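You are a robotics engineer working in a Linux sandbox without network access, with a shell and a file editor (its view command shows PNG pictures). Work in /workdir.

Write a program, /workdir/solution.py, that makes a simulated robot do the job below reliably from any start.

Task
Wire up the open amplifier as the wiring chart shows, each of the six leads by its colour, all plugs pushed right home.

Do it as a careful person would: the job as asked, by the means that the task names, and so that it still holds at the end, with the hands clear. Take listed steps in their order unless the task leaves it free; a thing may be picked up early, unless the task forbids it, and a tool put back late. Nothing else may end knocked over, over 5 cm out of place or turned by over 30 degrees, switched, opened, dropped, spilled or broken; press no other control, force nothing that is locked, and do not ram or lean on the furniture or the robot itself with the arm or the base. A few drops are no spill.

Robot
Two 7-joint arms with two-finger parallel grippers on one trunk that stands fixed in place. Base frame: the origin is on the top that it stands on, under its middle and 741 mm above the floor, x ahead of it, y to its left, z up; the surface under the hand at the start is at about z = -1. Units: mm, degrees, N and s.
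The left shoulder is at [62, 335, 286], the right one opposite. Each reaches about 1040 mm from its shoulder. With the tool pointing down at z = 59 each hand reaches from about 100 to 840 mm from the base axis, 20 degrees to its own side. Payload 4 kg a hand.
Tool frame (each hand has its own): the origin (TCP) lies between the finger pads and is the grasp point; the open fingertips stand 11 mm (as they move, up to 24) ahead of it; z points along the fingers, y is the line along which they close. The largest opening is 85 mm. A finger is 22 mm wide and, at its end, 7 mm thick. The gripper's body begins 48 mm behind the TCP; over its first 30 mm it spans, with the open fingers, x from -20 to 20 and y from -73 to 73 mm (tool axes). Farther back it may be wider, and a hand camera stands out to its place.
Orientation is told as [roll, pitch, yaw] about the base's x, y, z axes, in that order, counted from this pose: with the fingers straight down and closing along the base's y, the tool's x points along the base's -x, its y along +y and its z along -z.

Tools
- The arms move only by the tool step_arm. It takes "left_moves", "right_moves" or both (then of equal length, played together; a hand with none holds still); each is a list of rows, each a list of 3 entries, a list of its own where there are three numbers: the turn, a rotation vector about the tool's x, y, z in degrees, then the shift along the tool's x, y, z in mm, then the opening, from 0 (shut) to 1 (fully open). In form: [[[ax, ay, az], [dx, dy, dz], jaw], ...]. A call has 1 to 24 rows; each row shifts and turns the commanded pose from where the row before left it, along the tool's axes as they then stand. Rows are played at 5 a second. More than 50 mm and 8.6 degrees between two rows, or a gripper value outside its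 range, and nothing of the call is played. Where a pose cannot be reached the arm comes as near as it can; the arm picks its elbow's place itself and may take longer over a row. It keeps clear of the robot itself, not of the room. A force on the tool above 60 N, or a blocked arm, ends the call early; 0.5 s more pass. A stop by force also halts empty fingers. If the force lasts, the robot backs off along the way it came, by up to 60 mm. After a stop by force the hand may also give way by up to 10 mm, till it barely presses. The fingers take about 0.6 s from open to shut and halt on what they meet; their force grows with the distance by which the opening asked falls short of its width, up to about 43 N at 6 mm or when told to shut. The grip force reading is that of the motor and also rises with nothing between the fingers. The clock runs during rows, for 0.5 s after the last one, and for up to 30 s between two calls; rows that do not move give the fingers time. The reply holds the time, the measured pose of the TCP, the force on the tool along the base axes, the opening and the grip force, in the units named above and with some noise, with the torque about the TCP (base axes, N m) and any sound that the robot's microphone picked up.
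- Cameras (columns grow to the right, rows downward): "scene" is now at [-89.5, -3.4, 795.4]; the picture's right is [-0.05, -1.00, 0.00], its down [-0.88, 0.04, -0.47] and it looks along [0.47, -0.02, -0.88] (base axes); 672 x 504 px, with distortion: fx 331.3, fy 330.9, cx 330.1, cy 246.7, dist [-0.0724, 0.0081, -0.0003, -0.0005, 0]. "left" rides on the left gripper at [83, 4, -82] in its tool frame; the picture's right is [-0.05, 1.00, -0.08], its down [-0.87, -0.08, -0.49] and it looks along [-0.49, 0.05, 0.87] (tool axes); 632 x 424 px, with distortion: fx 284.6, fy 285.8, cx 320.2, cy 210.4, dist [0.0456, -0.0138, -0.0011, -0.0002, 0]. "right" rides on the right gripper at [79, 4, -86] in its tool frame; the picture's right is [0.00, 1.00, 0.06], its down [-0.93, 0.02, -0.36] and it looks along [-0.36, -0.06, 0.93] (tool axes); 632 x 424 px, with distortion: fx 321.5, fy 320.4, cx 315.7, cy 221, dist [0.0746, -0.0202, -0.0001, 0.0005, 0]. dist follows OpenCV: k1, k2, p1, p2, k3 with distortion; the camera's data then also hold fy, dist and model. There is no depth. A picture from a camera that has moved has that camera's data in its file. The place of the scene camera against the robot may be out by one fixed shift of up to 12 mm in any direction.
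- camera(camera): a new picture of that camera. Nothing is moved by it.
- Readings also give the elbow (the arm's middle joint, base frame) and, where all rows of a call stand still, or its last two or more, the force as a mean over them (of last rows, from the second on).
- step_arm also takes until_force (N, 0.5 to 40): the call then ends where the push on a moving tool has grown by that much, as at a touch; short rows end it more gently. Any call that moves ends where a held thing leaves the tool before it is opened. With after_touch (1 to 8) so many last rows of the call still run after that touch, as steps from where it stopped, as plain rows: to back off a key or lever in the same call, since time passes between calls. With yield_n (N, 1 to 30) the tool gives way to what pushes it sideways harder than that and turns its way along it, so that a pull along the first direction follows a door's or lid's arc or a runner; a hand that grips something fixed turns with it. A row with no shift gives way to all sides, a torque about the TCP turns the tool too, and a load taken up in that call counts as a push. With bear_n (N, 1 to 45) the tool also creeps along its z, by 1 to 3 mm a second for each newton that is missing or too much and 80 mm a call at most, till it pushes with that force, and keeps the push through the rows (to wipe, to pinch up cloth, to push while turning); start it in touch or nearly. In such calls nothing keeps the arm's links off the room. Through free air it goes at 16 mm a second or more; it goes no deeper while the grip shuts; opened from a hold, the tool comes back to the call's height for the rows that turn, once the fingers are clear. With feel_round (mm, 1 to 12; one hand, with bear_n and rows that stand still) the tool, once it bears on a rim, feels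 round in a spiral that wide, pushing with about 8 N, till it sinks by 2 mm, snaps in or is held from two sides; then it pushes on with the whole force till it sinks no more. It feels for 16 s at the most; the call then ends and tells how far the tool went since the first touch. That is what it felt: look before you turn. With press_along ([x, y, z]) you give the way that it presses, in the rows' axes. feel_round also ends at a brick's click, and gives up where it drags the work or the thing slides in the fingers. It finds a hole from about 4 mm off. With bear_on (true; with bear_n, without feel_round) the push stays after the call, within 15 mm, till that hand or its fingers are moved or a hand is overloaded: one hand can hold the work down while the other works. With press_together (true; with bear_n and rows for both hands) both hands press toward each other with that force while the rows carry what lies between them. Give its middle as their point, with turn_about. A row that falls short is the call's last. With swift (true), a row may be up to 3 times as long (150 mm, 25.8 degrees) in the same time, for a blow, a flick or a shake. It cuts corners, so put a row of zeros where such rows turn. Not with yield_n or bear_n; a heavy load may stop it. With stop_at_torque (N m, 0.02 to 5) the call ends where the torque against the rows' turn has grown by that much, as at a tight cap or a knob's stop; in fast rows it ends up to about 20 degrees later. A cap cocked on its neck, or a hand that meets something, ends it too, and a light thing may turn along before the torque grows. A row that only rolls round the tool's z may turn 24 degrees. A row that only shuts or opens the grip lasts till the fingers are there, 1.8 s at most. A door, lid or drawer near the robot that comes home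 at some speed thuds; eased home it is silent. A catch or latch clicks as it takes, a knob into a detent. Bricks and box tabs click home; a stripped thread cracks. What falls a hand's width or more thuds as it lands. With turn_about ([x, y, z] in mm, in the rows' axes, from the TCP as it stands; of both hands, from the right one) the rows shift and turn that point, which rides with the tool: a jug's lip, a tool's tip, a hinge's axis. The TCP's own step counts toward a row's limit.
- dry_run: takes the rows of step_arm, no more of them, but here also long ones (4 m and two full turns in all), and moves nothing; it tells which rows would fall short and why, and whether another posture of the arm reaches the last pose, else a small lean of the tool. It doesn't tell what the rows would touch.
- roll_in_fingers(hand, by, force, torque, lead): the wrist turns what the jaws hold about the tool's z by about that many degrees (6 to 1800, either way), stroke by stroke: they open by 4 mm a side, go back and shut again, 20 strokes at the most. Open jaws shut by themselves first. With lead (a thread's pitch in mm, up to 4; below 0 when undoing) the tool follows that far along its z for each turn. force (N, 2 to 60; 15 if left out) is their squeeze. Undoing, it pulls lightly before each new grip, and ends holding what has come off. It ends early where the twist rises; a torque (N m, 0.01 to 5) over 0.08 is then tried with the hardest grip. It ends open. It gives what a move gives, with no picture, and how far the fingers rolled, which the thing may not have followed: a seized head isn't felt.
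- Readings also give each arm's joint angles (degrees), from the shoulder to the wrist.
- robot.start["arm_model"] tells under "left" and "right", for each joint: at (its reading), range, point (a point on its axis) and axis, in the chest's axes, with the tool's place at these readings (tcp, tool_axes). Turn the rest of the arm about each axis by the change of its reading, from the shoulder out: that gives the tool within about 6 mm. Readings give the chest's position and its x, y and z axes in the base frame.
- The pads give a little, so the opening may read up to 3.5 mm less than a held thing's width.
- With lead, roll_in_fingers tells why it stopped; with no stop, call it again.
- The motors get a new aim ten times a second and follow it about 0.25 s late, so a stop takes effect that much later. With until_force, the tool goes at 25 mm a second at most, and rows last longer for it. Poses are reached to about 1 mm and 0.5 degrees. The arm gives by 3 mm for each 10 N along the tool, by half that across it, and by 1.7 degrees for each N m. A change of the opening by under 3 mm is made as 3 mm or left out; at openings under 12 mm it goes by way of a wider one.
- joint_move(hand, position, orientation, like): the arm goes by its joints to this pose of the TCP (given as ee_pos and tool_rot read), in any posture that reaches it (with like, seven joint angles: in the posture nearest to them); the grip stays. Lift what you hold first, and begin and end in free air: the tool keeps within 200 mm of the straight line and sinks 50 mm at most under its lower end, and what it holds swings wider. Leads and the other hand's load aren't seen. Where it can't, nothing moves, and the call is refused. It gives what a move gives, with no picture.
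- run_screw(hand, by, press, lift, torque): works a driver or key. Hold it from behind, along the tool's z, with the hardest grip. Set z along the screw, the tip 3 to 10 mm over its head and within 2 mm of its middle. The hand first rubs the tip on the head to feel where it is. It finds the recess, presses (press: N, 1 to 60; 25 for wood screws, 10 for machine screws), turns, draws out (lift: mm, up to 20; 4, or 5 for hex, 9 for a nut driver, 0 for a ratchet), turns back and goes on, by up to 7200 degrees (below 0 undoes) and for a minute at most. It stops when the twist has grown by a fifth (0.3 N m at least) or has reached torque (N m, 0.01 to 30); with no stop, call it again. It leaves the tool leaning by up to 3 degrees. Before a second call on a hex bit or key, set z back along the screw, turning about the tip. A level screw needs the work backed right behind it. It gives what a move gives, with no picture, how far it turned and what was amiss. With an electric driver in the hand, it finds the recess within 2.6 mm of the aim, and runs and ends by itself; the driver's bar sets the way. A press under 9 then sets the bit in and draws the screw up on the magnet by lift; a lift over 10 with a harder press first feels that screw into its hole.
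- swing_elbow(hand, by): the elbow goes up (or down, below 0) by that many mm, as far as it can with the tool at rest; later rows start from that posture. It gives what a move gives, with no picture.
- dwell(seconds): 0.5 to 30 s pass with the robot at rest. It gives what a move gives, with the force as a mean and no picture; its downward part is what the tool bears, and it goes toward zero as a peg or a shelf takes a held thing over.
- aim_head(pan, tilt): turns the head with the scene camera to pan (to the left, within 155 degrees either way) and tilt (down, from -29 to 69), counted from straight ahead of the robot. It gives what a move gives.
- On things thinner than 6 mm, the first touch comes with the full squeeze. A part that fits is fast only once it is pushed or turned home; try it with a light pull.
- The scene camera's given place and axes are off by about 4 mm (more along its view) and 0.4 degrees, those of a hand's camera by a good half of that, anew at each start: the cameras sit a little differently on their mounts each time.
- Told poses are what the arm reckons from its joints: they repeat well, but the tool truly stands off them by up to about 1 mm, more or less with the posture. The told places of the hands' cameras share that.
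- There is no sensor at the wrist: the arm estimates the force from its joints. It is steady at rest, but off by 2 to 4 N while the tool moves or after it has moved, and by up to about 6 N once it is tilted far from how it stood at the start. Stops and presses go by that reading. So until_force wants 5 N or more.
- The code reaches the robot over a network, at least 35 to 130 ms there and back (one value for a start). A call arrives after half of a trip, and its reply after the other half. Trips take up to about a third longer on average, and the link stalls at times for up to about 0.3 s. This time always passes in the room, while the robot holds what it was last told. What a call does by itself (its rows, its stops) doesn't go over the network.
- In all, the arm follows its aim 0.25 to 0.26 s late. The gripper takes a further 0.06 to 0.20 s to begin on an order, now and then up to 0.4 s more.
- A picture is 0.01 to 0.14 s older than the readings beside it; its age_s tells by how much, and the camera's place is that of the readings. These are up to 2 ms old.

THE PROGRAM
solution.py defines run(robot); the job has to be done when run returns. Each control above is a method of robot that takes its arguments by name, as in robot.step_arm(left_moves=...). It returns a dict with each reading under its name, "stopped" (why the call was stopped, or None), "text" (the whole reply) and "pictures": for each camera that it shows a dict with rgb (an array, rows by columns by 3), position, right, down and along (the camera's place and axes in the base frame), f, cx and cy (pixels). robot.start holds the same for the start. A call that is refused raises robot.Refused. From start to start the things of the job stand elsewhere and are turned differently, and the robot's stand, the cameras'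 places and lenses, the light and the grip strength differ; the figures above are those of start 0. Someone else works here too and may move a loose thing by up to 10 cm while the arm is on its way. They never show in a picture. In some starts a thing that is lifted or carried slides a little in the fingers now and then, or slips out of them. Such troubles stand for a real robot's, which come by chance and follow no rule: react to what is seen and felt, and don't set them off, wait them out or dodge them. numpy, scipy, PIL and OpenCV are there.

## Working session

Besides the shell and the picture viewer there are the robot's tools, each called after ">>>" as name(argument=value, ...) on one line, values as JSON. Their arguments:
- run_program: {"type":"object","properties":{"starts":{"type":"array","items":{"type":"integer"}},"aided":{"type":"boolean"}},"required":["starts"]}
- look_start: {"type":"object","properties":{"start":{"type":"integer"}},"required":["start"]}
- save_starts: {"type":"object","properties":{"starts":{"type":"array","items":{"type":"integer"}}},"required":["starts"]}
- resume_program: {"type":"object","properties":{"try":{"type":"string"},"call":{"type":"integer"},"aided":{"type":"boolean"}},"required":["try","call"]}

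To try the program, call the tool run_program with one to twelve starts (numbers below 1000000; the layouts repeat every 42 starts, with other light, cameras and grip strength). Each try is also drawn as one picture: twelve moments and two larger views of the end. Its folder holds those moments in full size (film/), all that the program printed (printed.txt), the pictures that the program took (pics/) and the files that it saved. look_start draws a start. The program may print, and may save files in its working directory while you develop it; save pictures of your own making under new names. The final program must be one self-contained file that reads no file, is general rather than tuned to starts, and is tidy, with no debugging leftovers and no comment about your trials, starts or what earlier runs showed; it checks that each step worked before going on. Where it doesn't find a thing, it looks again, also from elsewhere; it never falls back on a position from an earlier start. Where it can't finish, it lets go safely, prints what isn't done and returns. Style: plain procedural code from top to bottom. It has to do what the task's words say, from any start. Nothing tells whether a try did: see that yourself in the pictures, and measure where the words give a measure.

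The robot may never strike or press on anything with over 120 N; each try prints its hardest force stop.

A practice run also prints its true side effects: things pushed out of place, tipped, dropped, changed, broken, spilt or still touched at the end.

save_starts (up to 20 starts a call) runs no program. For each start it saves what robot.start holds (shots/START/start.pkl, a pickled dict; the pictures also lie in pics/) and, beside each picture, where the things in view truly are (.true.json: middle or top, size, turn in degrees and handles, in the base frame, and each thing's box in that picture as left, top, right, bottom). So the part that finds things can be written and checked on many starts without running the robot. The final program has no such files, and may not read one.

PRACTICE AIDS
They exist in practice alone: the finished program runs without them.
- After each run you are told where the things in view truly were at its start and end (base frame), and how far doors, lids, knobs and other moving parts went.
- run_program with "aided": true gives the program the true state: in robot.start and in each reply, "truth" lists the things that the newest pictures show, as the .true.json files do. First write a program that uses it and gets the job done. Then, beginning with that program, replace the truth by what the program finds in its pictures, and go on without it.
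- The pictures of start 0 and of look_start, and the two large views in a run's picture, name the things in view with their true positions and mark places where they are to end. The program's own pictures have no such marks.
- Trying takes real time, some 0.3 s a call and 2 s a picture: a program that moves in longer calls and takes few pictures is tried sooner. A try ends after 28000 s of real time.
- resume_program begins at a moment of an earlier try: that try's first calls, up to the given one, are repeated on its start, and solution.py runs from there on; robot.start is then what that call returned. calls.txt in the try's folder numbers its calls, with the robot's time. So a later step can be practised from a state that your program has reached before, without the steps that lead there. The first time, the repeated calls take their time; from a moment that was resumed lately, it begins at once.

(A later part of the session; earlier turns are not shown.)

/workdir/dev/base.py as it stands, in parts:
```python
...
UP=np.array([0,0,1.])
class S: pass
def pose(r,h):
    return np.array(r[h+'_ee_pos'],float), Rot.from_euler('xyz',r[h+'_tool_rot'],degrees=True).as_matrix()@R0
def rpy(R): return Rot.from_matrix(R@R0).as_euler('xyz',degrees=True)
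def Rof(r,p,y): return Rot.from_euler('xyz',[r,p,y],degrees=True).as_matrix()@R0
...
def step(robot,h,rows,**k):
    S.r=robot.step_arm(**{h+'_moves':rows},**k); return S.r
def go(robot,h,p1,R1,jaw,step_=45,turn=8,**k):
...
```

View /workdir/dev/m.png

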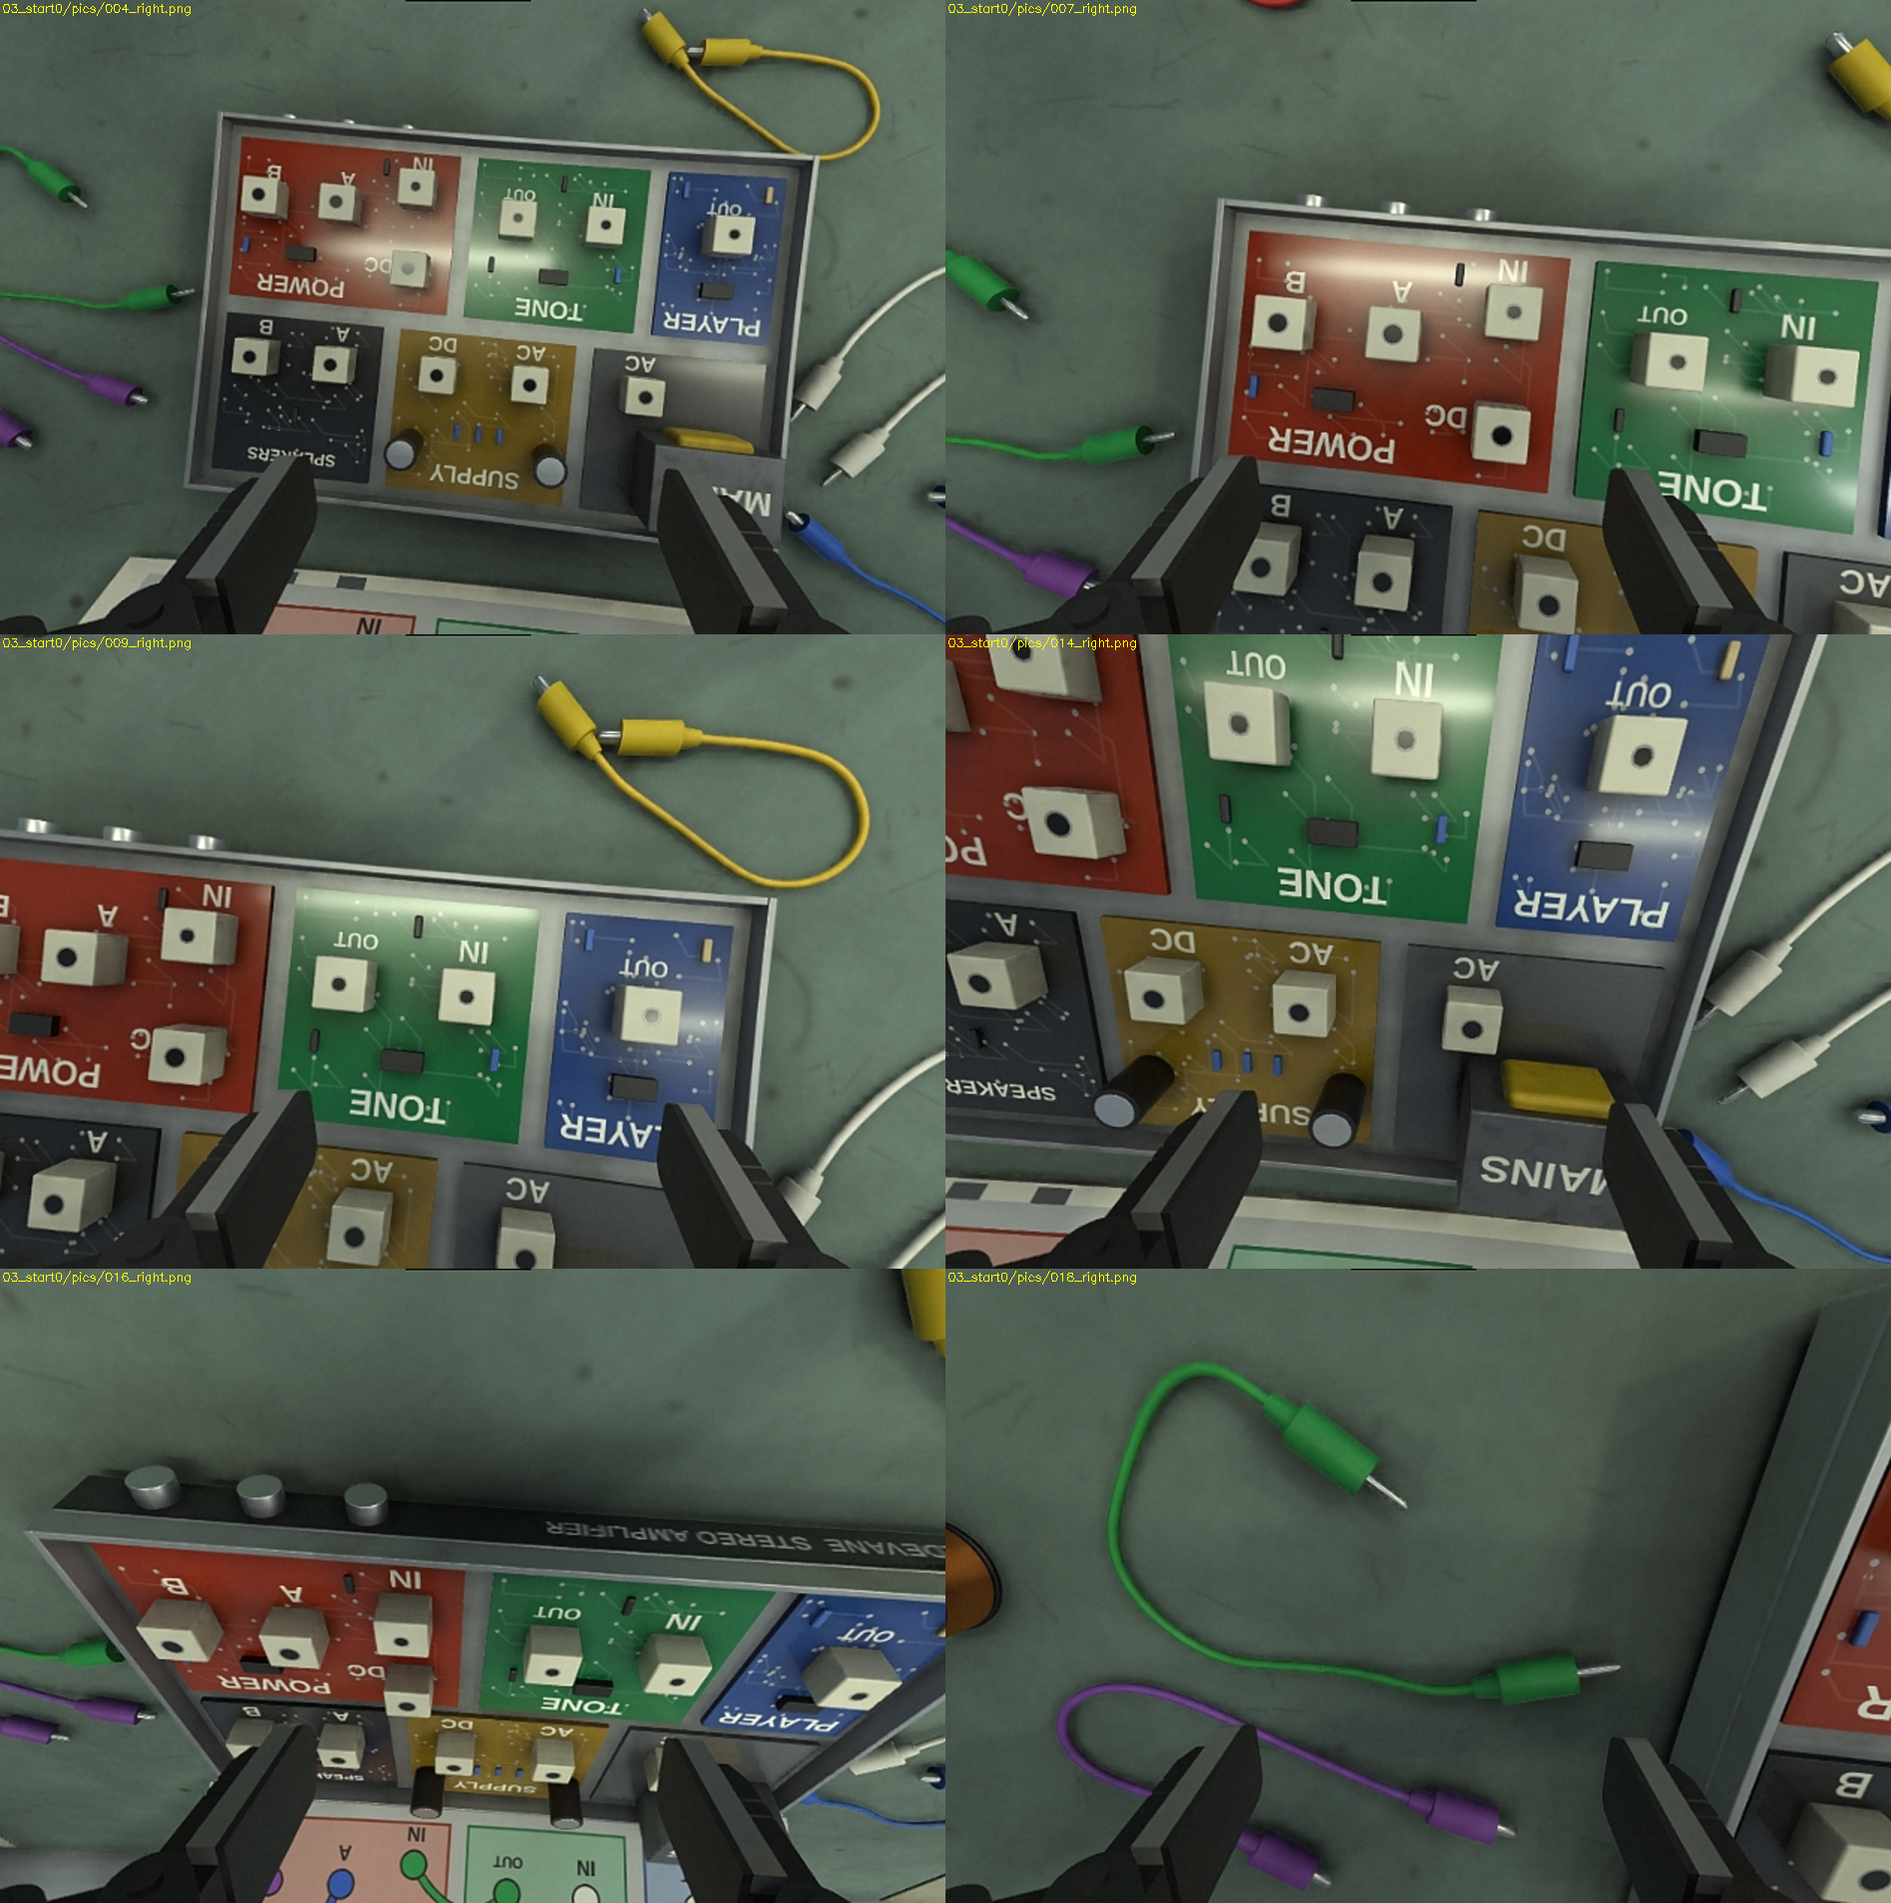

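```bash
cd /workdir; cat > dev/cam.py <<'E'
import numpy as np, cv2, json, pickle
def K(c): return np.array([[c['f'],0,c['cx']],[0,c.get('fy',c['f']),c['cy']],[0,0,1.]])
def Rc(c): return np.array([c['right'],c['down'],c['along']],float)
def rays(c,uv):
    uv=np.asarray(uv,float).reshape(-1,1,2)
    n=cv2.undistortPointsIter(uv,K(c),np.array(c.get('dist',[0]*5),float),None,None,(3,30,1e-9)).reshape(-1,2)
    d=np.c_[n,np.ones(len(n))]@Rc(c); return d/np.linalg.norm(d,axis=1)[:,None]
def proj(c,P):
    P=np.asarray(P,float); q=(P-np.array(c['position']))@Rc(c).T
    x=q[...,0]/q[...,2];y=q[...,1]/q[...,2];k1,k2,p1,p2,k3=c.get('dist',[0]*5)
    r2=x*x+y*y;g=1+k1*r2+k2*r2**2+k3*r2**3
    return np.stack([c['cx']+c['f']*(x*g+2*p1*x*y+p2*(r2+2*x*x)),c['cy']+c.get('fy',c['f'])*(y*g+p1*(r2+2*y*y)+2*p2*x*y)],-1)
def onz(c,uv,z):
    d=rays(c,uv);o=np.array(c['position']);return o+d*((z-o[2])/d[:,2:3])
def tri(os,ds):
    A=sum(np.eye(3)-np.outer(d,d) for d in ds);b=sum((np.eye(3)-np.outer(d,d))@o for o,d in zip(os,ds))
    p=np.linalg.solve(A,b);return p,[np.linalg.norm(np.cross(p-o,d)) for o,d in zip(os,ds)]
def load(f):
    c=json.load(open(f.replace('.png','.json')));c={k:(np.array(v,float) if isinstance(v,list) else v) for k,v in c.items()};c['rgb']=cv2.imread(f)[:,:,::-1].copy();return c
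E
python3 - <<'E'
import sys;sys.path.insert(0,'dev')
from cam import *
np.set_printoptions(precision=1,suppress=True)
P='runs/003_start0/pics/'
C=[load(P+f'{n}_right.png') for n in ['004','007','009','014','016','018']]
def T(name,*pts):
    os=[];ds=[]
    for x,y in pts:
        k=int(y//636)*2+int(x//948);c=C[k];os.append(c['position']);ds.append(rays(c,[((x%948)+.5)/1.5-.5,((y%636)+.5)/1.5-.5])[0])
    p,e=tri(os,ds);print(name,p,np.array(e));return p
T('PB',(259,194),(1281,323),(172,1651))
T('PA',(337,202),(1396,335),(66,960),(290,1658))
T('PIN',(416,187),(1518,313),(187,938),(402,1645))
T('PDC',(409,269),(1505,436),(175,1060),(1061,826),(408,1711))
T('TOUT',(519,218),(1682,363),(339,986),(1242,725),(553,1676))
T('TIN',(607,225),(1832,377),(467,999),(1409,741),(679,1686))
T('PLOUT',(736,234),(653,1018),(1646,758),(861,1700))
T('SB',(250,357),(1264,569))
T('SA',(331,365),(1386,583),(53,1208),(982,986))
T('SDC',(437,376),(1553,607),(1156,1001))
T('SAC',(531,386),(355,1240),(1302,1015))
T('MAC',(647,398),(526,1262),(1476,1032))
T('corner FR',(219,113),(1222,200),(27,1535))
T('corner FL',(821,157),(778,902))
T('cap1',(401,456),(1118,1112))
T('cap2',(552,473),(1336,1131))
T('mains corner',(657,446),(1472,1117))
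T('board corner',(243,138),(1253,232))
T('board corner',(462,157),(1574,259),(274,887))
print(onz(C[0],[(185/1.5,488/1.5)],40))
c=C[5]
f=lambda x,y,z=5:onz(c,[((x%948)+.5)/1.5-.5,((y%636)+.5)/1.5-.5],z)[0]
pts=[f(*p) for p in [(1410,1510),(1372,1482),(1296,1424),(1272,1405),(1240,1383),(1205,1372),(1170,1388),(1140,1435),(1120,1500),(1118,1560),(1150,1615),(1200,1652),(1260,1669),(1340,1675),(1420,1692),(1480,1693),(1503,1690),(1582,1678),(1623,1671)]]
d=np.linalg.norm(np.diff(pts,axis=0),axis=1);print(d,d[3:-3].sum(),pts[0],pts[-1])
c=C[2]
pts=[f(*p) for p in [(600,737),(622,738),(685,738),(703,739),(760,742),(820,754),(858,785),(867,825),(845,868),(800,886),(750,877),(680,830),(630,793),(600,757),(590,742),(552,696),(539,680)]]
d=np.linalg.norm(np.diff(pts,axis=0),axis=1);print(d,d[3:-3].sum(),pts[0],pts[-1])
E
```

```text
PB [283.7 -89.3  44.3] [0.4 0.1 0.4]
PA [287.2 -46.4  44. ] [0.4 0.1 0.2 0.4]
PIN [278.2  -2.5  43.7] [0.7 0.3 0.1 0.4]
PDC [323.3  -5.8  43.7] [0.4 0.4 0.1 0.3 0.4]
TOUT [294.7  54.   43.7] [0.5 0.3 0.  0.3 0.1]
TIN [298.2 101.2  43.8] [0.6 0.4 0.2 0.4 0.2]
PLOUT [303.2 166.8  43.4] [0.5 0.2 0.4 0. ]
SB [373.7 -92.7  45.3] [0.3 0.3]
SA [377.7 -48.1  43.9] [0.6 0.3 0.3 0.4]
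SDC [382.1  11.2  44. ] [0.6 0.3 0.4]
SAC [386.3  62.5  43.4] [0.4 0.2 0.2]
MAC [390.8 124.1  43.5] [0.4 0.1 0.4]
corner FR [ 236.6 -116.1   35.7] [0.6 0.3 0.7]
corner FL [260.9 210.9  35.5] [0.2 0.2]
cap1 [425.   -6.9  50.2] [0.2 0.2]
cap2 [431.   73.7  50. ] [0.1 0.1]
mains corner [411.4 122.8  63.8] [0.2 0.2]
board corner [ 247.  -107.1   28.3] [0.2 0.2]
board corner [255.9  20.8  27. ] [0.5 0.2 0.3]
[[ 448.5 -129.6   40. ]]
[13.5 25.6  7.7  9.6  9.3 11.  16.3 20.7 19.1 19.3 19.2 20.2 27.1 27.6
 20.2  7.7 25.6 12.7] 219.58566547050341 [ 283.8 -216.9    5. ] [ 335.2 -149.     5. ]
[ 9.2 25.8  7.3 22.6 23.8 19.6 16.7 18.9 18.2 19.8 34.9 26.4 20.2  7.8
 25.7  8.9] 221.01461849476 [186.8 153.    5. ] [162.6 126.4   5. ]
```

```bash
cd /workdir; cat >> dev/base.py <<'E'
def unit(v): v=np.array(v,float); return v/np.linalg.norm(v)
def frame(x,z): return np.array([x,np.cross(z,x),z]).T
def hold_pose(face,p,n,a,back=18.5,depth=5.5):
    a=np.radians(a); p=unit(p); n=unit(n)
    z=np.sin(a)*p-np.cos(a)*n; x=np.cos(a)*p+np.sin(a)*n
    corner=np.array(face,float)-back*p-depth*n
    return corner+11*x-24*z, frame(x,z)
def cam_pose(robot,h,eye,target,up=(0,0,1.)):
    c=robot.start['pictures'][h]; p,R=pose(robot.start,h)
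    Cl=R.T@np.array([c['right'],c['down'],c['along']]).T; ol=R.T@(c['position']-p)
    al=unit(np.array(target,float)-eye); dn=-np.array(up,float); dn=unit(dn-al*(dn@al))
    Rw=Rot.from_matrix(np.array([np.cross(dn,al),dn,al]).T@Cl.T).as_matrix()
    return np.array(eye,float)-Rw@ol,Rw
def extra(r):
    return [l for l in r['text'].split('\n') if not l.startswith(('left_','right_','chest','head','time','left joints','right joints'))]
def show(h,tag=''):
    r=S.r; print(tag,'t',r['time'],r[h+'_ee_pos'],r[h+'_tool_rot'],'F',r[h+'_contact_force'],'gap',r[h+'_finger_gap'],r[h+'_grasp_force'],extra(r))
def tr(c,name):
    for t in c.get('truth',[]):
        if name in t['name']: print('   ',{k:v for k,v in t.items() if k not in('box',)})
Z=[0,0,0]
E
cat > dev/e2.py <<'E'
def run(robot):
    S.r=robot.start; t0=time.time()
    go(robot,'left',[400,330,250],Rof(0,0,0),1)
    go(robot,'left',*cam_pose(robot,'left',[230,200,230],[230,-60,100]),1)
    h='right'; a=52
    p=unit([np.cos(np.radians(53)),np.sin(np.radians(53)),0]); face=np.array([271,-236,5.3])+10.3*p
    P,R=hold_pose(face,p,UP,a)
    go(robot,h,P+[0,0,150],R,0.3)
    go(robot,h,P+[0,0,15],R,0.3)
    robot.camera(camera=h); robot.camera(camera='scene')
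    go(robot,h,P+[0,0,-6],R,0.3,step_=2,until_force=6); show(h,'touch')
    q,_=pose(S.r,h)
    go(robot,h,q+[0,0,2],R,0.3); show(h)
    step(robot,h,[[Z,Z,0]]); show(h,'shut')
    tr(robot.camera(camera=h),'green')
    go(robot,h,P+[0,0,60],R,0); show(h,'lift')
    tr(robot.camera(camera=h),'green')
    P2,R2=hold_pose([278.2,-2.5,43.7],-UP,[-.5,-1,0],a)
    go(robot,h,P2+[-70,-60,280],R2,0,step_=25); show(h,'up')
    for i in range(3):
        tr(robot.camera(camera='left'),'green'); robot.dwell(seconds=1)
    robot.camera(camera='scene');robot.camera(camera=h)
    go(robot,h,P2+[-120,-20,220],R2,0,step_=15); show(h)
    tr(robot.camera(camera='left'),'green')
    go(robot,h,P2+[-50,0,100],R2,0,step_=15); show(h)
    tr(robot.camera(camera='left'),'green')
    go(robot,h,P2+[0,0,25],R2,0,step_=15); show(h)
    go(robot,h,P2+[0,0,17],R2,0,step_=4); show(h)
    tr(robot.camera(camera='left'),'green');robot.camera(camera=h)
    print(time.time()-t0)
    go(robot,h,P2+[0,0,-3],R2,0,step_=1,until_force=6); show(h,'touch')
    tr(robot.camera(camera='left'),'green');robot.camera(camera=h)
    step(robot,h,[[Z,Z,0]]*3,bear_n=30,feel_round=4,press_along=(R2.T@-UP).tolist()); show(h,'feel')
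    tr(robot.camera(camera='left'),'green');robot.camera(camera=h)
    print(time.time()-t0)
E
cat dev/base.py dev/e2.py > solution.py
```

```text
(no output)
```

>>> run_program(starts=[0], aided=true)

```text
start 0: the program ran to its end; ended at 83 s after 46 calls; force stops 0; side effects: none; picture: runs/004_start0/film.png
truly, at the start (base frame, mm): yellow lead middle [219.0, 217.0, 2.0]; yellow plug middle [190.0, 173.0, 5.0], turned 163.0 degrees; yellow plug middle [180.0, 138.0, 5.0], turned -49.0 degrees; red lead middle [103.0, -96.0, 1.0]; red plug middle [110.0, -8.0, 5.0], turned 142.0 degrees; red plug middle [99.0, -64.0, 5.0], turned -132.0 degrees; white lead middle [355.0, 295.0, 2.0]; white plug middle [391.0, 230.0, 5.0], turned 87.0 degrees; white plug middle [429.0, 251.0, 5.0], turned -138.0 degrees; green lead middle [308.0, -272.0, 2.0]; green plug middle [271.0, -236.0, 5.0], turned -37.0 degrees; green plug middle [341.0, -173.0, 5.0], turned 20.0 degrees; blue lead middle [500.0, 327.0, 2.0]; blue plug middle [449.0, 311.0, 5.0], turned -180.0 degrees; blue plug middle [476.0, 232.0, 5.0], turned 138.0 degrees; purple lead middle [379.0, -297.0, 2.0]
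truly, at the end (base frame, mm): yellow lead middle [219.0, 217.0, 2.0]; yellow plug middle [190.0, 173.0, 5.0], turned 163.0 degrees; yellow plug middle [180.0, 138.0, 5.0], turned -49.0 degrees; red lead middle [103.0, -96.0, 1.0]; red plug middle [110.0, -8.0, 5.0], turned 142.0 degrees; red plug middle [99.0, -64.0, 5.0], turned -132.0 degrees; white lead middle [355.0, 295.0, 2.0]; white plug middle [429.0, 251.0, 5.0], turned -138.0 degrees; green lead middle [308.0, -272.0, 2.0]; green plug middle [271.0, -236.0, 5.0], turned -37.0 degrees; green plug middle [341.0, -173.0, 5.0], turned 20.0 degrees; blue lead middle [500.0, 327.0, 2.0]; blue plug middle [449.0, 311.0, 5.0], turned -180.0 degrees; blue plug middle [476.0, 232.0, 5.0], turned 138.0 degrees; purple lead middle [379.0, -297.0, 2.0]; purple plug middle [401.0, -198.0, 5.0], turned 160.0 degrees
, 225.6] [0.0, -37.6, 63.3] F [-1.6, 0.4, -1.2] gap 0.0 34.7 ['right hand out of reach, approached as far as the arm can: row 1 (row 1: joint 4 at its end (1 is at the shoulder); short by 8.0 mm and 0.0 degrees)']
go right [270.2 -18.5  91.3] err [-67.6  -3.5 123.4] [-1.32  0.48  0.14] t 40.1 gap 0.0 F [-1.6, 0.1, -0.2] q [-22.5, 23.2, -108.5, 144.9, 85.0, 31.9, 90.5]
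 t 40.1 [202.6, -22.0, 214.7] [-0.2, -36.6, 63.7] F [-1.6, 0.1, -0.2] gap 0.0 34.2 ['right hand out of reach, approached as far as the arm can: row 3 (row 3: joint 4 at its end (1 is at the shoulder); short by 5.0 mm and 0.0 degrees)']
    {'name': 'green lead', 'centre': [308.0, -272.0, 2.0], 'corners': [[248.0, -268.0, 4.0], [295.0, -311.0, 0.0], [340.0, -279.0, 0.0], [345.0, -195.0, 5.0]], 'top_z': 5.0}
    {'name': 'green plug', 'centre': [271.0, -236.0, 5.0], 'size': [13.0, 13.0, 47.0], 'yaw': -37.0, 'tilt': 90, 'foot_top_z': [-2.0, 13.0]}
    {'name': 'green plug', 'centre': [341.0, -173.0, 5.0], 'size': [13.0, 13.0, 47.0], 'yaw': 20.0, 'tilt': 90, 'foot_top_z': [-1.0, 12.0]}
32.37368583679199
go right [270.2 -18.5  71.3] err [-11.4   6.9  60.2] [-4.79  2.49 -0.08] t 69.6 gap 0.0 F [-2.2, 0.2, -1.1] q [-0.2, 49.5, -86.1, 144.9, 106.7, 52.5, 83.2]
touch t 69.6 [258.8, -11.6, 131.5] [0.1, -32.6, 63.3] F [-2.2, 0.2, -1.1] gap 0.0 34.5 []
    {'name': 'green lead', 'centre': [308.0, -272.0, 2.0], 'corners': [[248.0, -268.0, 4.0], [295.0, -311.0, 0.0], [340.0, -279.0, 0.0], [345.0, -195.0, 5.0]], 'top_z': 5.0}
    {'name': 'green plug', 'centre': [271.0, -236.0, 5.0], 'size': [13.0, 13.0, 47.0], 'yaw': -37.0, 'tilt': 90, 'foot_top_z': [-2.0, 13.0]}
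    {'name': 'green plug', 'centre': [341.0, -173.0, 5.0], 'size': [13.0, 13.0, 47.0], 'yaw': 20.0, 'tilt': 90, 'foot_top_z': [-1.0, 12.0]}
feel t 82.5 [259.8, -10.6, 130.3] [0.2, -32.6, 63.3] F [-1.7, 0.7, -0.6] gap 0.0 34.5 ['right hand out of reach, approached as far as the arm can: row 1, 2, 3 (row 1: joint 4 at its end (1 is at the shoulder); short by 0.0 mm and 0.0 degrees)']
    {'name': 'green lead', 'centre': [308.0, -272.0, 2.0], 'corners': [[248.0, -268.0, 4.0], [295.0, -311.0, 0.0], [340.0, -279.0, 0.0], [345.0, -195.0, 5.0]], 'top_z': 5.0}
    {'name': 'green plug', 'centre': [271.0, -236.0, 5.0], 'size': [13.0, 13.0, 47.0], 'yaw': -37.0, 'tilt': 90, 'foot_top_z': [-2.0, 13.0]}
    {'name': 'green plug', 'centre': [341.0, -173.0, 5.0], 'size': [13.0, 13.0, 47.0], 'yaw': 20.0, 'tilt': 90, 'foot_top_z': [-1.0, 12.0]}
62.451194763183594
```

```bash
cd /workdir; grep -v "^    {" runs/004_start0/printed.txt | cut -c1-330 | head -16
```

```text
go left [400 330 250] err [-0.8  0.4 -0.5] [-0.1 -0.1 -0.1] t 1.6 gap 85.1 F [0.5, -1.2, -1.5] q [62.2, 19.1, 81.0, 110.7, -20.7, 67.5, -153.4]
go left [236.4 114.6 150.4] err [ 9.7 11.3  5.8] [ 4.04 -3.7  -4.06] t 6.0 gap 85.1 F [-1.9, -1.1, -1.6] q [-30.4, 72.3, -0.1, 144.9, -66.3, 71.4, -145.7]
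go right [ 258.8 -252.2  173.2] err [36.2 68.4 32.2] [-17.98  -8.94  36.4 ] t 9.3 gap 25.5 F [-1.5, -0.3, -0.9] q [-0.5, 1.7, 14.2, 145.3, -57.8, 49.8, 156.3]
go right [ 258.8 -252.2   38.2] err [ 36.3  68.1 166.1] [-17.98  -8.94  36.4 ] t 10.6 gap 25.5 F [-2.2, -1.3, -0.7] q [-0.5, 2.0, 14.2, 145.3, -58.0, 49.7, 156.8]
go right [ 258.8 -252.2   17.2] err [ 43.9  50.3 163.7] [-14.52  -6.24  32.09] t 19.3 gap 25.5 F [-2.5, 0.2, -0.8] q [-78.3, 48.1, -93.0, 144.9, 31.2, 19.9, 55.6]
touch t 19.3 [302.7, -201.9, 180.9] [14.1, 39.8, -84.5] F [-2.5, 0.2, -0.8] gap 25.5 0.0 ['right hand out of reach, approached as far as the arm can: row 5 (row 5: joint 4 at its end (1 is at the shoulder); short by 3.0 mm and 1.0 degrees)']
go right [ 302.7 -201.9  182.9] err [ 1.   0.  -1.1] [-14.47  -5.65  31.14] t 20.1 gap 25.5 F [-2.2, 0.2, -1.8] q [-78.4, 47.5, -93.1, 144.9, 30.5, 19.7, 54.8]
 t 20.1 [303.7, -201.9, 181.8] [13.5, 39.8, -85.9] F [-2.2, 0.2, -1.8] gap 25.5 0.1 ['right hand out of reach, approached as far as the arm can: row 1 (row 1: joint 4 at its end (1 is at the shoulder); short by 1.0 mm and 6.0 degrees)']
shut t 21.3 [303.7, -201.9, 181.8] [13.5, 39.8, -85.9] F [-2.3, 0.1, -1.8] gap 0.0 35.4 []
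go right [ 258.8 -252.2   83.2] err [44.6 49.4 97.2] [-14.47  -5.65  31.14] t 22.2 gap 0.0 F [-1.8, 0.2, -1.4] q [-78.5, 47.6, -92.8, 145.0, 30.7, 19.7, 55.0]
lift t 22.2 [303.4, -202.8, 180.4] [13.5, 39.8, -85.9] F [-1.8, 0.2, -1.4] gap 0.0 34.6 ['right hand out of reach, approached as far as the arm can: row 1 (row 1: joint 4 at its end (1 is at the shoulder); short by 23.0 mm and 7.0 degrees)']
go right [200.2 -78.5 354.3] err [ 0.9 -0.7  2.1] [ 0.18  0.35 -0.13] t 27.0 gap 0.0 F [-2.9, 0.2, -0.8] q [-45.3, 41.6, -150.8, 128.6, 49.4, 65.1, 123.8]
up t 27.0 [201.1, -79.2, 356.4] [0.5, -38.0, 63.0] F [-2.9, 0.2, -0.8] gap 0.0 34.1 []
go right [150.2 -38.5 294.3] err [ 0.7  0.3 -1.3] [ 0.07 -0.3  -0.02] t 34.3 gap 0.0 F [-1.5, -0.3, -0.8] q [-44.3, 26.7, -147.8, 137.9, 55.6, 46.6, 107.4]
 t 34.3 [150.9, -38.2, 293.0] [-0.3, -38.2, 63.6] F [-1.5, -0.3, -0.8] gap 0.0 34.2 []
go right [220.2 -18.5 174.3] err [-30.8  -7.8  55.4] [-0.37 -0.08  0.18] t 36.8 gap 0.0 F [-1.3, -0.5, -0.7] q [-18.2, 30.4, -117.8, 145.0, 81.2, 45.6, 88.1]
```

View /workdir/runs/004_start0/film.png

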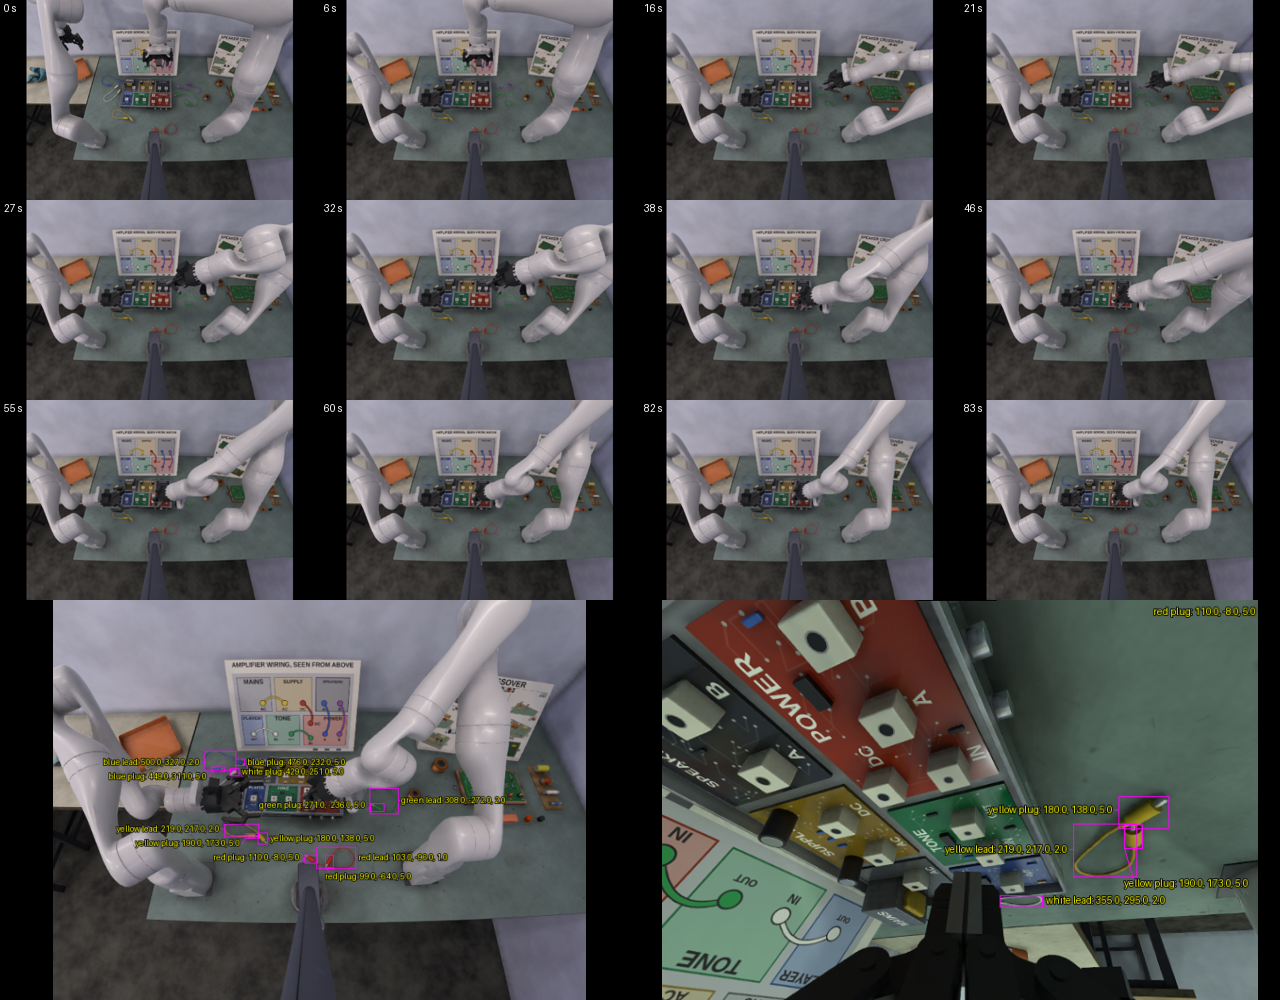

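```bash
cd /workdir; cat > dev/kin.py <<'E'
def axrot(a,t):
    Kx=np.array([[0,-a[2],a[1]],[a[2],0,-a[0]],[-a[1],a[0],0]]);t=np.asarray(t)[...,None,None]
    return np.eye(3)+np.sin(t)*Kx+(1-np.cos(t))*(Kx@Kx)
def arm_of(start,h):
    m=start['arm_model'][h]; c=np.array(start['chest position'])
    A=dict(at=np.array(m['at']),pt=np.vstack([m['point'],m['tcp']])+c,ax=np.array([unit(a) for a in m['axis']]),R=np.array(m['tool_axes']).T,rng=np.array(m['range']))
    A['s']=np.sign(A['ax'][0,2])
    P,R=fk(A,np.zeros(7));A['P0']=P;A['R0']=R
    return A
def fk(A,q):
    q=np.asarray(q,float);R=np.broadcast_to(np.eye(3),q.shape[:-1]+(3,3));P=[np.broadcast_to(A['pt'][0],q.shape[:-1]+(3,))]
    for i in range(7):
        R=R@axrot(A['ax'][i],np.radians(q[...,i]-A['at'][i]));P.append(P[-1]+R@(A['pt'][i+1]-A['pt'][i]))
    return np.stack(P,-2),R@A['R']
def ik(A,p,R,psi=0.):
    P=A['P0'];sh=np.array([P[0,0],P[0,1],P[1,2]]);l1=P[3,2]-P[1,2];l2=P[5,2]-P[3,2];l3=P[7,2]-P[5,2]
    t=np.array(p,float)
    for it in range(4):
        w=t-l3*R[:,2]-sh;d=np.linalg.norm(w);u=w/d;d=np.clip(d,120,l1+l2-.1)
        al=(l1*l1+d*d-l2*l2)/(2*d);v=unit(UP-u*u[2]);v=v*np.cos(psi)+np.cross(u,v)*np.sin(psi)
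        e=al*u+np.sqrt(l1*l1-al*al)*v;z1=e/l1;z2=(d*u-e)/l2
        q1=np.arctan2(z1[1],z1[0]);q2=np.arccos(z1[2])
        M=axrot(UP,q1)@axrot([0,1,0],q2);f=M.T@z2;q3=np.arctan2(f[1],f[0]);q4=np.arccos(f[2])
        M=M@axrot(UP,q3)@axrot([0,1,0],q4);W=M.T@R@A['R0'].T
        q=np.degrees([q1,q2,q3,q4,np.arctan2(W[1,2],W[0,2]),np.arccos(W[2,2]),np.arctan2(W[2,1],-W[2,0])]);q[::2]*=A['s']
        err=p-fk(A,q)[0][-1];t=t+err
    return q,np.linalg.norm(err)
E
cat dev/base.py dev/kin.py > dev/lib.py; python3 - <<'E'
import sys;sys.path.insert(0,'dev')
from lib import *
np.set_printoptions(precision=1,suppress=True)
s=pickle.load(open('shots/0/start.pkl','rb'))
for h in ['left','right']:
    A=arm_of(s,h);print(A['P0'],A['R0'])
    q,e=ik(A,*pose(s,h));print(q,e,np.abs(fk(A,q)[1]-pose(s,h)[1]).max())
A=arm_of(s,'right')
print(fk(A,[-22.5, 23.2, -108.5, 144.9, 85.0, 31.9, 90.5])[0][-1],[202.6, -22.0, 214.7])
print(fk(A,[10.5, 33.3, -12.5, 117.1, 13.3, 30.9, 147.5])[0][-1],[420.6,-200.5,59.8])
p=unit([np.cos(np.radians(110)),np.sin(np.radians(110)),0]); face=np.array([341,-173,5.3])+10.3*p
P,R=hold_pose(face,p,UP,50);print(ik(A,P,R),ik(A,P+[0,0,120],R))
for n in [(0,-1,0),(0.5,-1,0),(-1,0,0),(-1,1,0),(0,1,0)]:
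    P,R=hold_pose([278.2,-2.5,43.7],-UP,n,50);print(n,ik(A,P,R),ik(A,P+[-70,-60,250],R))
class r: start=s
L=arm_of(s,'left')
for eye in [[300,200,200],[350,200,180],[330,160,150]]:
  print(ik(L,*cam_pose(r,'left',eye,[230,-40,90])))
E
```

```text
[[  60.   330.   157.5]
 [  60.   335.4  285.8]
 [  60.   341.8  496.2]
 [  60.   335.3  706.5]
 [  60.   329.   915. ]
 [  59.9  328.8 1020.9]
 [  59.9  328.6 1188.4]
 [  59.9  328.6 1330.4]] [[-1. -0.  0.]
 [ 0. -1. -0.]
 [ 0. -0.  1.]]
[-14.8  29.    0.   77.1   0.2  73.8 165.5] 1.5845752620097311e-09 0.4834851244636335
[[  60.  -330.   157.5]
 [  60.  -335.3  285.8]
 [  60.  -341.8  496.2]
 [  59.9 -335.4  706.6]
 [  59.9 -329.   915.1]
 [  59.9 -328.8 1021. ]
 [  59.8 -328.6 1188.5]
 [  59.7 -328.5 1330.5]] [[-1. -0. -0.]
 [ 0. -1.  0.]
 [-0.  0.  1.]]
[  43.1   18.5   -0.    90.     0.    71.5 -136.9] 9.226088227237396e-10 0.9978554105191162
[202.6 -22.  214.8] [202.6, -22.0, 214.7]
[ 420.8 -200.2   59.9] [420.6, -200.5, 59.8]
(array([ 19. , 103.6,   0. , 171.3, 130. ,  92.3,  85.6]), np.float64(354.8811565869163)) (array([ 18.9,  32.4,   0. , 171.3, 107.7,  53.5, 150. ]), np.float64(353.0612409326868))
(0, -1, 0) (array([ 85.3,  40.1,   0. , 120.7, 171.4,  20.9,   4.4]), np.float64(303.1473743291643)) (array([ 89.1,   9.8,   0. , 106.6,   1.4,  23.6, 178.1]), np.float64(332.9567740396015))
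(0.5, -1, 0) (array([ 70.2,  37.3,   0. , 152.2, 140.4,  47. ,  -9.4]), np.float64(46.493633619381505)) (array([-156.6,   19.3,  180. ,  132.2,   41.7,   74.6,   72.6]), np.float64(357.2988966227253))
(-1, 0, 0) (array([  39.1,   37. ,    0. ,  151.2, -146. ,   46.6,    7.1]), np.float64(2.0505730714209975)) (array([-94.3,  28.9, 180. , 136.3, -41.8,  74.1, -81.8]), np.float64(371.2656335209638))
(-1, 1, 0) (array([ 29.5,  37.2,  -0. , 133.8, -94.7,  38.4, -14. ]), np.float64(11.424445679482174)) (array([-155.7,    7.2,  180. ,  124.2,  -46.1,   56.6,  -86.5]), np.float64(60.11617489329243))
(0, 1, 0) (array([ 39.4,  52. ,  -0. ,  86.3, -31.4,  72.5, -32.6]), np.float64(37.48168190877978)) (array([ 42.8,  24.6,   0. ,  85.5, -28.5,  98.4, -44.2]), np.float64(50.15224887057564))
(array([-12.4,  73.9,   0. , 118.7,  65.5,  90.2, 171.8]), np.float64(541.7940919621693))
(array([-22.8,  90.6,  -0. , 133.7,  48.4,  69.5, 151.7]), np.float64(539.4429253916859))
(array([ -7.7,  89.6,   0. , 119.4,  57.7,  89. , 159.1]), np.float64(555.6842200329381))
```

```bash
cd /workdir; python3 - <<'E'
s=open('dev/kin.py').read()
s=s.replace("A['s']=np.sign(A['ax'][0,2])","A['s']=np.sign([A['ax'][i]@(A['pt'][i+1]-A['pt'][i]) for i in (0,2,4,6)])")
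open('dev/kin.py','w').write(s)
E
cat dev/base.py dev/kin.py > dev/lib.py; python3 - <<'E'
import sys;sys.path.insert(0,'dev')
from lib import *
np.set_printoptions(precision=1,suppress=True)
s=pickle.load(open('shots/0/start.pkl','rb'))
for h in ['left','right']:
    A=arm_of(s,h)
    q,e=ik(A,*pose(s,h));print(q,e,np.abs(fk(A,q)[1]-pose(s,h)[1]).max())
A=arm_of(s,'right');L=arm_of(s,'left')
f=lambda r:(r[0],round(r[1],1))
for c,ang in [((341,-173),110),((271,-236),53),((391,230),177),((429,251),-48),((190,173),253),((180,138),221)]:
  p=unit([np.cos(np.radians(ang)),np.sin(np.radians(ang)),0]); face=np.array([*c,5.3])+10.3*p
  for a in (20,35,50):
    P,R=hold_pose(face,p,UP,a);print(c,a,*f(ik(A,P,R)),*f(ik(L,P,R)))
for n in [(0,-1,0),(0.5,-1,0),(-1,0,0),(-1,1,0),(0,1,0),(-1,-1,0)]:
    P,R=hold_pose([278.2,-2.5,43.7],-UP,n,50);print(n,*f(ik(A,P,R)),*f(ik(L,P,R)))
class r: start=s
for eye in [[300,200,200],[350,200,180],[330,160,150]]:
  print(*f(ik(L,*cam_pose(r,'left',eye,[230,-40,90]))))
E
```

```text
[ -15.    29.     0.    77.1   -0.2   73.8 -165.2] 1.2334169631191825e-09 0.00016470681891299615
[ 43.1  18.5   0.   90.   -0.   71.5 136.9] 9.520347954264845e-11 0.0003295486494232828
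(341, -173) 20 [  9.   36.7   0.  130.1 -50.5  25.8 149.2] 0.0 [  62.2   69.6   -0.    41.9    2.7   88.3 -172.7] 0.0
(341, -173) 35 [ -3.8  43.9  -0.  126.1 -54.8  39.9 165.7] 0.0 [  63.    89.7   -0.     1.9    4.8  123.1 -171.6] 29.8
(341, -173) 50 [-13.   53.8  -0.  119.2 -52.5  54.1 172.7] 0.0 [  63.5   93.5    0.     1.9    6.9  134.2 -171. ] 97.9
(271, -236) 20 [   1.6   41.6    0.   164.  -155.9   40.9 -149. ] 0.0 [  77.5   66.8   -0.    48.5   15.4   78.4 -135.4] 0.0
(271, -236) 35 [ -31.5   69.8   -0.   171.3 -142.5   69.6 -111.7] 7.3 [  82.2   82.2   -0.    19.6   24.5  103.4 -134.9] 0.0
(271, -236) 50 [ -63.3   83.2   -0.   165.8 -124.8   56.7  -90.6] 0.0 [  85.7   93.9    0.     1.9   35.9  120.5 -130.3] 40.6
(391, 230) 20 [ 51.3  74.5  -0.   30.5 -16.1  87.1 128.3] 0.0 [ 13.3  44.3   0.  104.8  -4.5  50.6 173.2] 0.0
(391, 230) 35 [ 46.4  89.7   0.    1.9 -27.7 110.5 125.8] 22.6 [ 11.8  54.6   0.   88.3  -5.3  71.9 174.4] 0.0
(391, 230) 50 [ 42.9  93.7  -0.    1.9 -38.5 117.9 126.1] 69.6 [ 10.8  66.4  -0.   71.1  -6.   92.2 174.7] 0.0
(429, 251) 20 [  66.    80.1   -0.    17.3   18.2   90.9 -115.1] 0.0 [  -1.    35.7   -0.   135.5 -106.7   15.6  154.5] 0.0
(429, 251) 35 [  71.4   89.7    0.     1.9   31.1  105.  -115.6] 26.7 [ -14.7   43.5    0.   143.9 -125.7   38.9 -169.5] 0.0
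(429, 251) 50 [  75.6   93.7    0.     1.9   43.1  111.  -117.3] 63.8 [ -29.7   58.    -0.   146.5 -119.    58.8 -151.7] 0.0
(190, 173) 20 [ 74.9  61.1   0.   62.2  -0.7  76.7 178.3] 0.0 [  16.8   37.6   -0.   158.4 -127.    25.4 -139.9] 0.0
(190, 173) 35 [ 74.7  77.5   0.   30.5  -1.  106.9 178.3] 0.0 [  -8.    47.9    0.   155.5 -101.3   32.  -137.1] 0.0
(190, 173) 50 [ 74.6  93.8   0.    1.9  -1.7 134.2 177.8] 43.4 [ -23.6   58.4    0.   147.1  -73.4   37.4 -147.4] 0.0
(180, 138) 20 [ 69.2  55.   -0.   76.9 -10.2  66.2 157.4] 0.0 [  29.8   34.8    0.   145.9  -72.8   19.8 -177.9] 0.0
(180, 138) 35 [ 65.9  66.7  -0.   56.7 -14.   89.  159.4] 0.0 [  14.    43.    -0.   139.7  -58.5   33.5 -175.8] 0.0
(180, 138) 50 [ 63.7  82.7   0.   29.1 -19.  114.7 156.8] 0.0 [   4.1   53.5   -0.   130.9  -47.9   47.  -175.8] 0.0
(0, -1, 0) [  26.6   36.3    0.   144.6 -117.5   40.4    1.2] 0.0 [68.2 57.   0.  73.6 13.8 87.4 16.4] 0.0
(0.5, -1, 0) [ 22.7  38.6   0.  126.8 -69.8  43.1 -21.7] 0.0 [59.  59.5  0.  67.4  2.9 93.   3.6] 0.0
(-1, 0, 0) [ 89.6  38.   -0.  129.4  75.7  41.6  19.2] 0.0 [ 89.6  38.2   0.  128.4  74.9  41.7  20.3] 0.0
(-1, 1, 0) [82.2 47.3  0.  98.6 34.3 65.4 29.4] 0.0 [ 69.9  38.   -0.  154.6 159.8  51.7  -6.7] 0.0
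(0, 1, 0) [68.  56.5 -0.  74.9 13.9 86.7 16.3] 0.0 [  27.7   36.3   -0.   144.1 -118.1   40.2    0.6] 0.0
(-1, -1, 0) [ 69.4  38.4  -0.  155.5 160.6  52.9  -7.2] 0.0 [82.3 47.7  0.  97.5 34.1 66.  29.8] 0.0
[ -16.9   75.8    0.   125.3  -61.5   85.3 -164.8] 0.0
[ -10.1   78.8    0.   108.9  -57.1   96.5 -177.3] 0.0
[  -3.    85.6   -0.   108.7  -62.8   97.8 -171.1] 0.0
```

```bash
cd /workdir; cat >> dev/kin.py <<'E'
def jm(robot,h,P,R):
    A=arm_of(S.start,h);best=None
    for psi in np.radians([0,10,-10,20,-20,30,-30]):
        q,e=ik(A,np.array(P,float),R,psi);m=min((q-A['rng'][:,0]).min(),(A['rng'][:,1]-q).min())
        c=min(m,20)-abs(psi)*10
        if best is None or c>best[0]: best=c,q
    t=time.time()
    try: S.r=robot.joint_move(hand=h,position=list(map(float,P)),orientation=rpy(R).tolist(),like=best[1].tolist())
    except robot.Refused as e: print('REFUSED',e,best[1].round());return
    p,Rm=pose(S.r,h)
    print('jm',h,np.round(P,1),'err',np.round(p-P,1),'t',S.r['time'],'real',round(time.time()-t,1),best[1].round(),S.r[h+'_joint angles'],extra(S.r))
E
cat dev/base.py dev/kin.py > dev/lib.py
cat > dev/e2.py <<'E'
def run(robot):
    S.start=S.r=robot.start; t0=time.time()
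    jm(robot,'left',*cam_pose(robot,'left',[330,210,180],[230,-40,100]))
    h='right'; a=50
    p=unit([np.cos(np.radians(110)),np.sin(np.radians(110)),0]); face=np.array([341,-173,5.3])+10.3*p
    P,R=hold_pose(face,p,UP,a)
    jm(robot,h,P+[0,0,100],R)
    go(robot,h,P+[0,0,15],R,0.3)
    robot.camera(camera=h); robot.camera(camera='scene')
    go(robot,h,P+[0,0,-6],R,0.3,step_=2,until_force=6); show(h,'touch')
    q,_=pose(S.r,h)
    go(robot,h,q+[0,0,1],R,0.3); show(h)
    step(robot,h,[[Z,Z,0]]); show(h,'shut')
    tr(robot.camera(camera=h),'green p')
    go(robot,h,P+[0,0,120],R,0); show(h,'lift')
    tr(robot.camera(camera=h),'green p')
    P2,R2=hold_pose([278.2,-2.5,43.7],-UP,[-1,0,0],a)
    jm(robot,h,P2+[-40,-30,260],R2)
    for i in range(3):
        tr(robot.camera(camera='left'),'green p'); robot.dwell(seconds=1)
    robot.camera(camera='scene');robot.camera(camera=h)
    go(robot,h,P2+[-90,40,220],R2,0,step_=15); show(h)
    tr(robot.camera(camera='left'),'green p')
    go(robot,h,P2+[-50,20,100],R2,0,step_=15); show(h)
    tr(robot.camera(camera='left'),'green p')
    go(robot,h,P2+[0,0,25],R2,0,step_=15); show(h)
    go(robot,h,P2+[0,0,17],R2,0,step_=4); show(h)
    tr(robot.camera(camera='left'),'green p');robot.camera(camera=h)
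    print(time.time()-t0)
    go(robot,h,P2+[0,0,-3],R2,0,step_=1,until_force=6); show(h,'touch')
    tr(robot.camera(camera='left'),'green p');robot.camera(camera=h)
    step(robot,h,[[Z,Z,0]]*3,bear_n=30,feel_round=4,press_along=(R2.T@-UP).tolist()); show(h,'feel')
    tr(robot.camera(camera='left'),'green p');robot.camera(camera=h)
    print(time.time()-t0)
E
cat dev/lib.py dev/e2.py > solution.py
```

```text
(no output)
```

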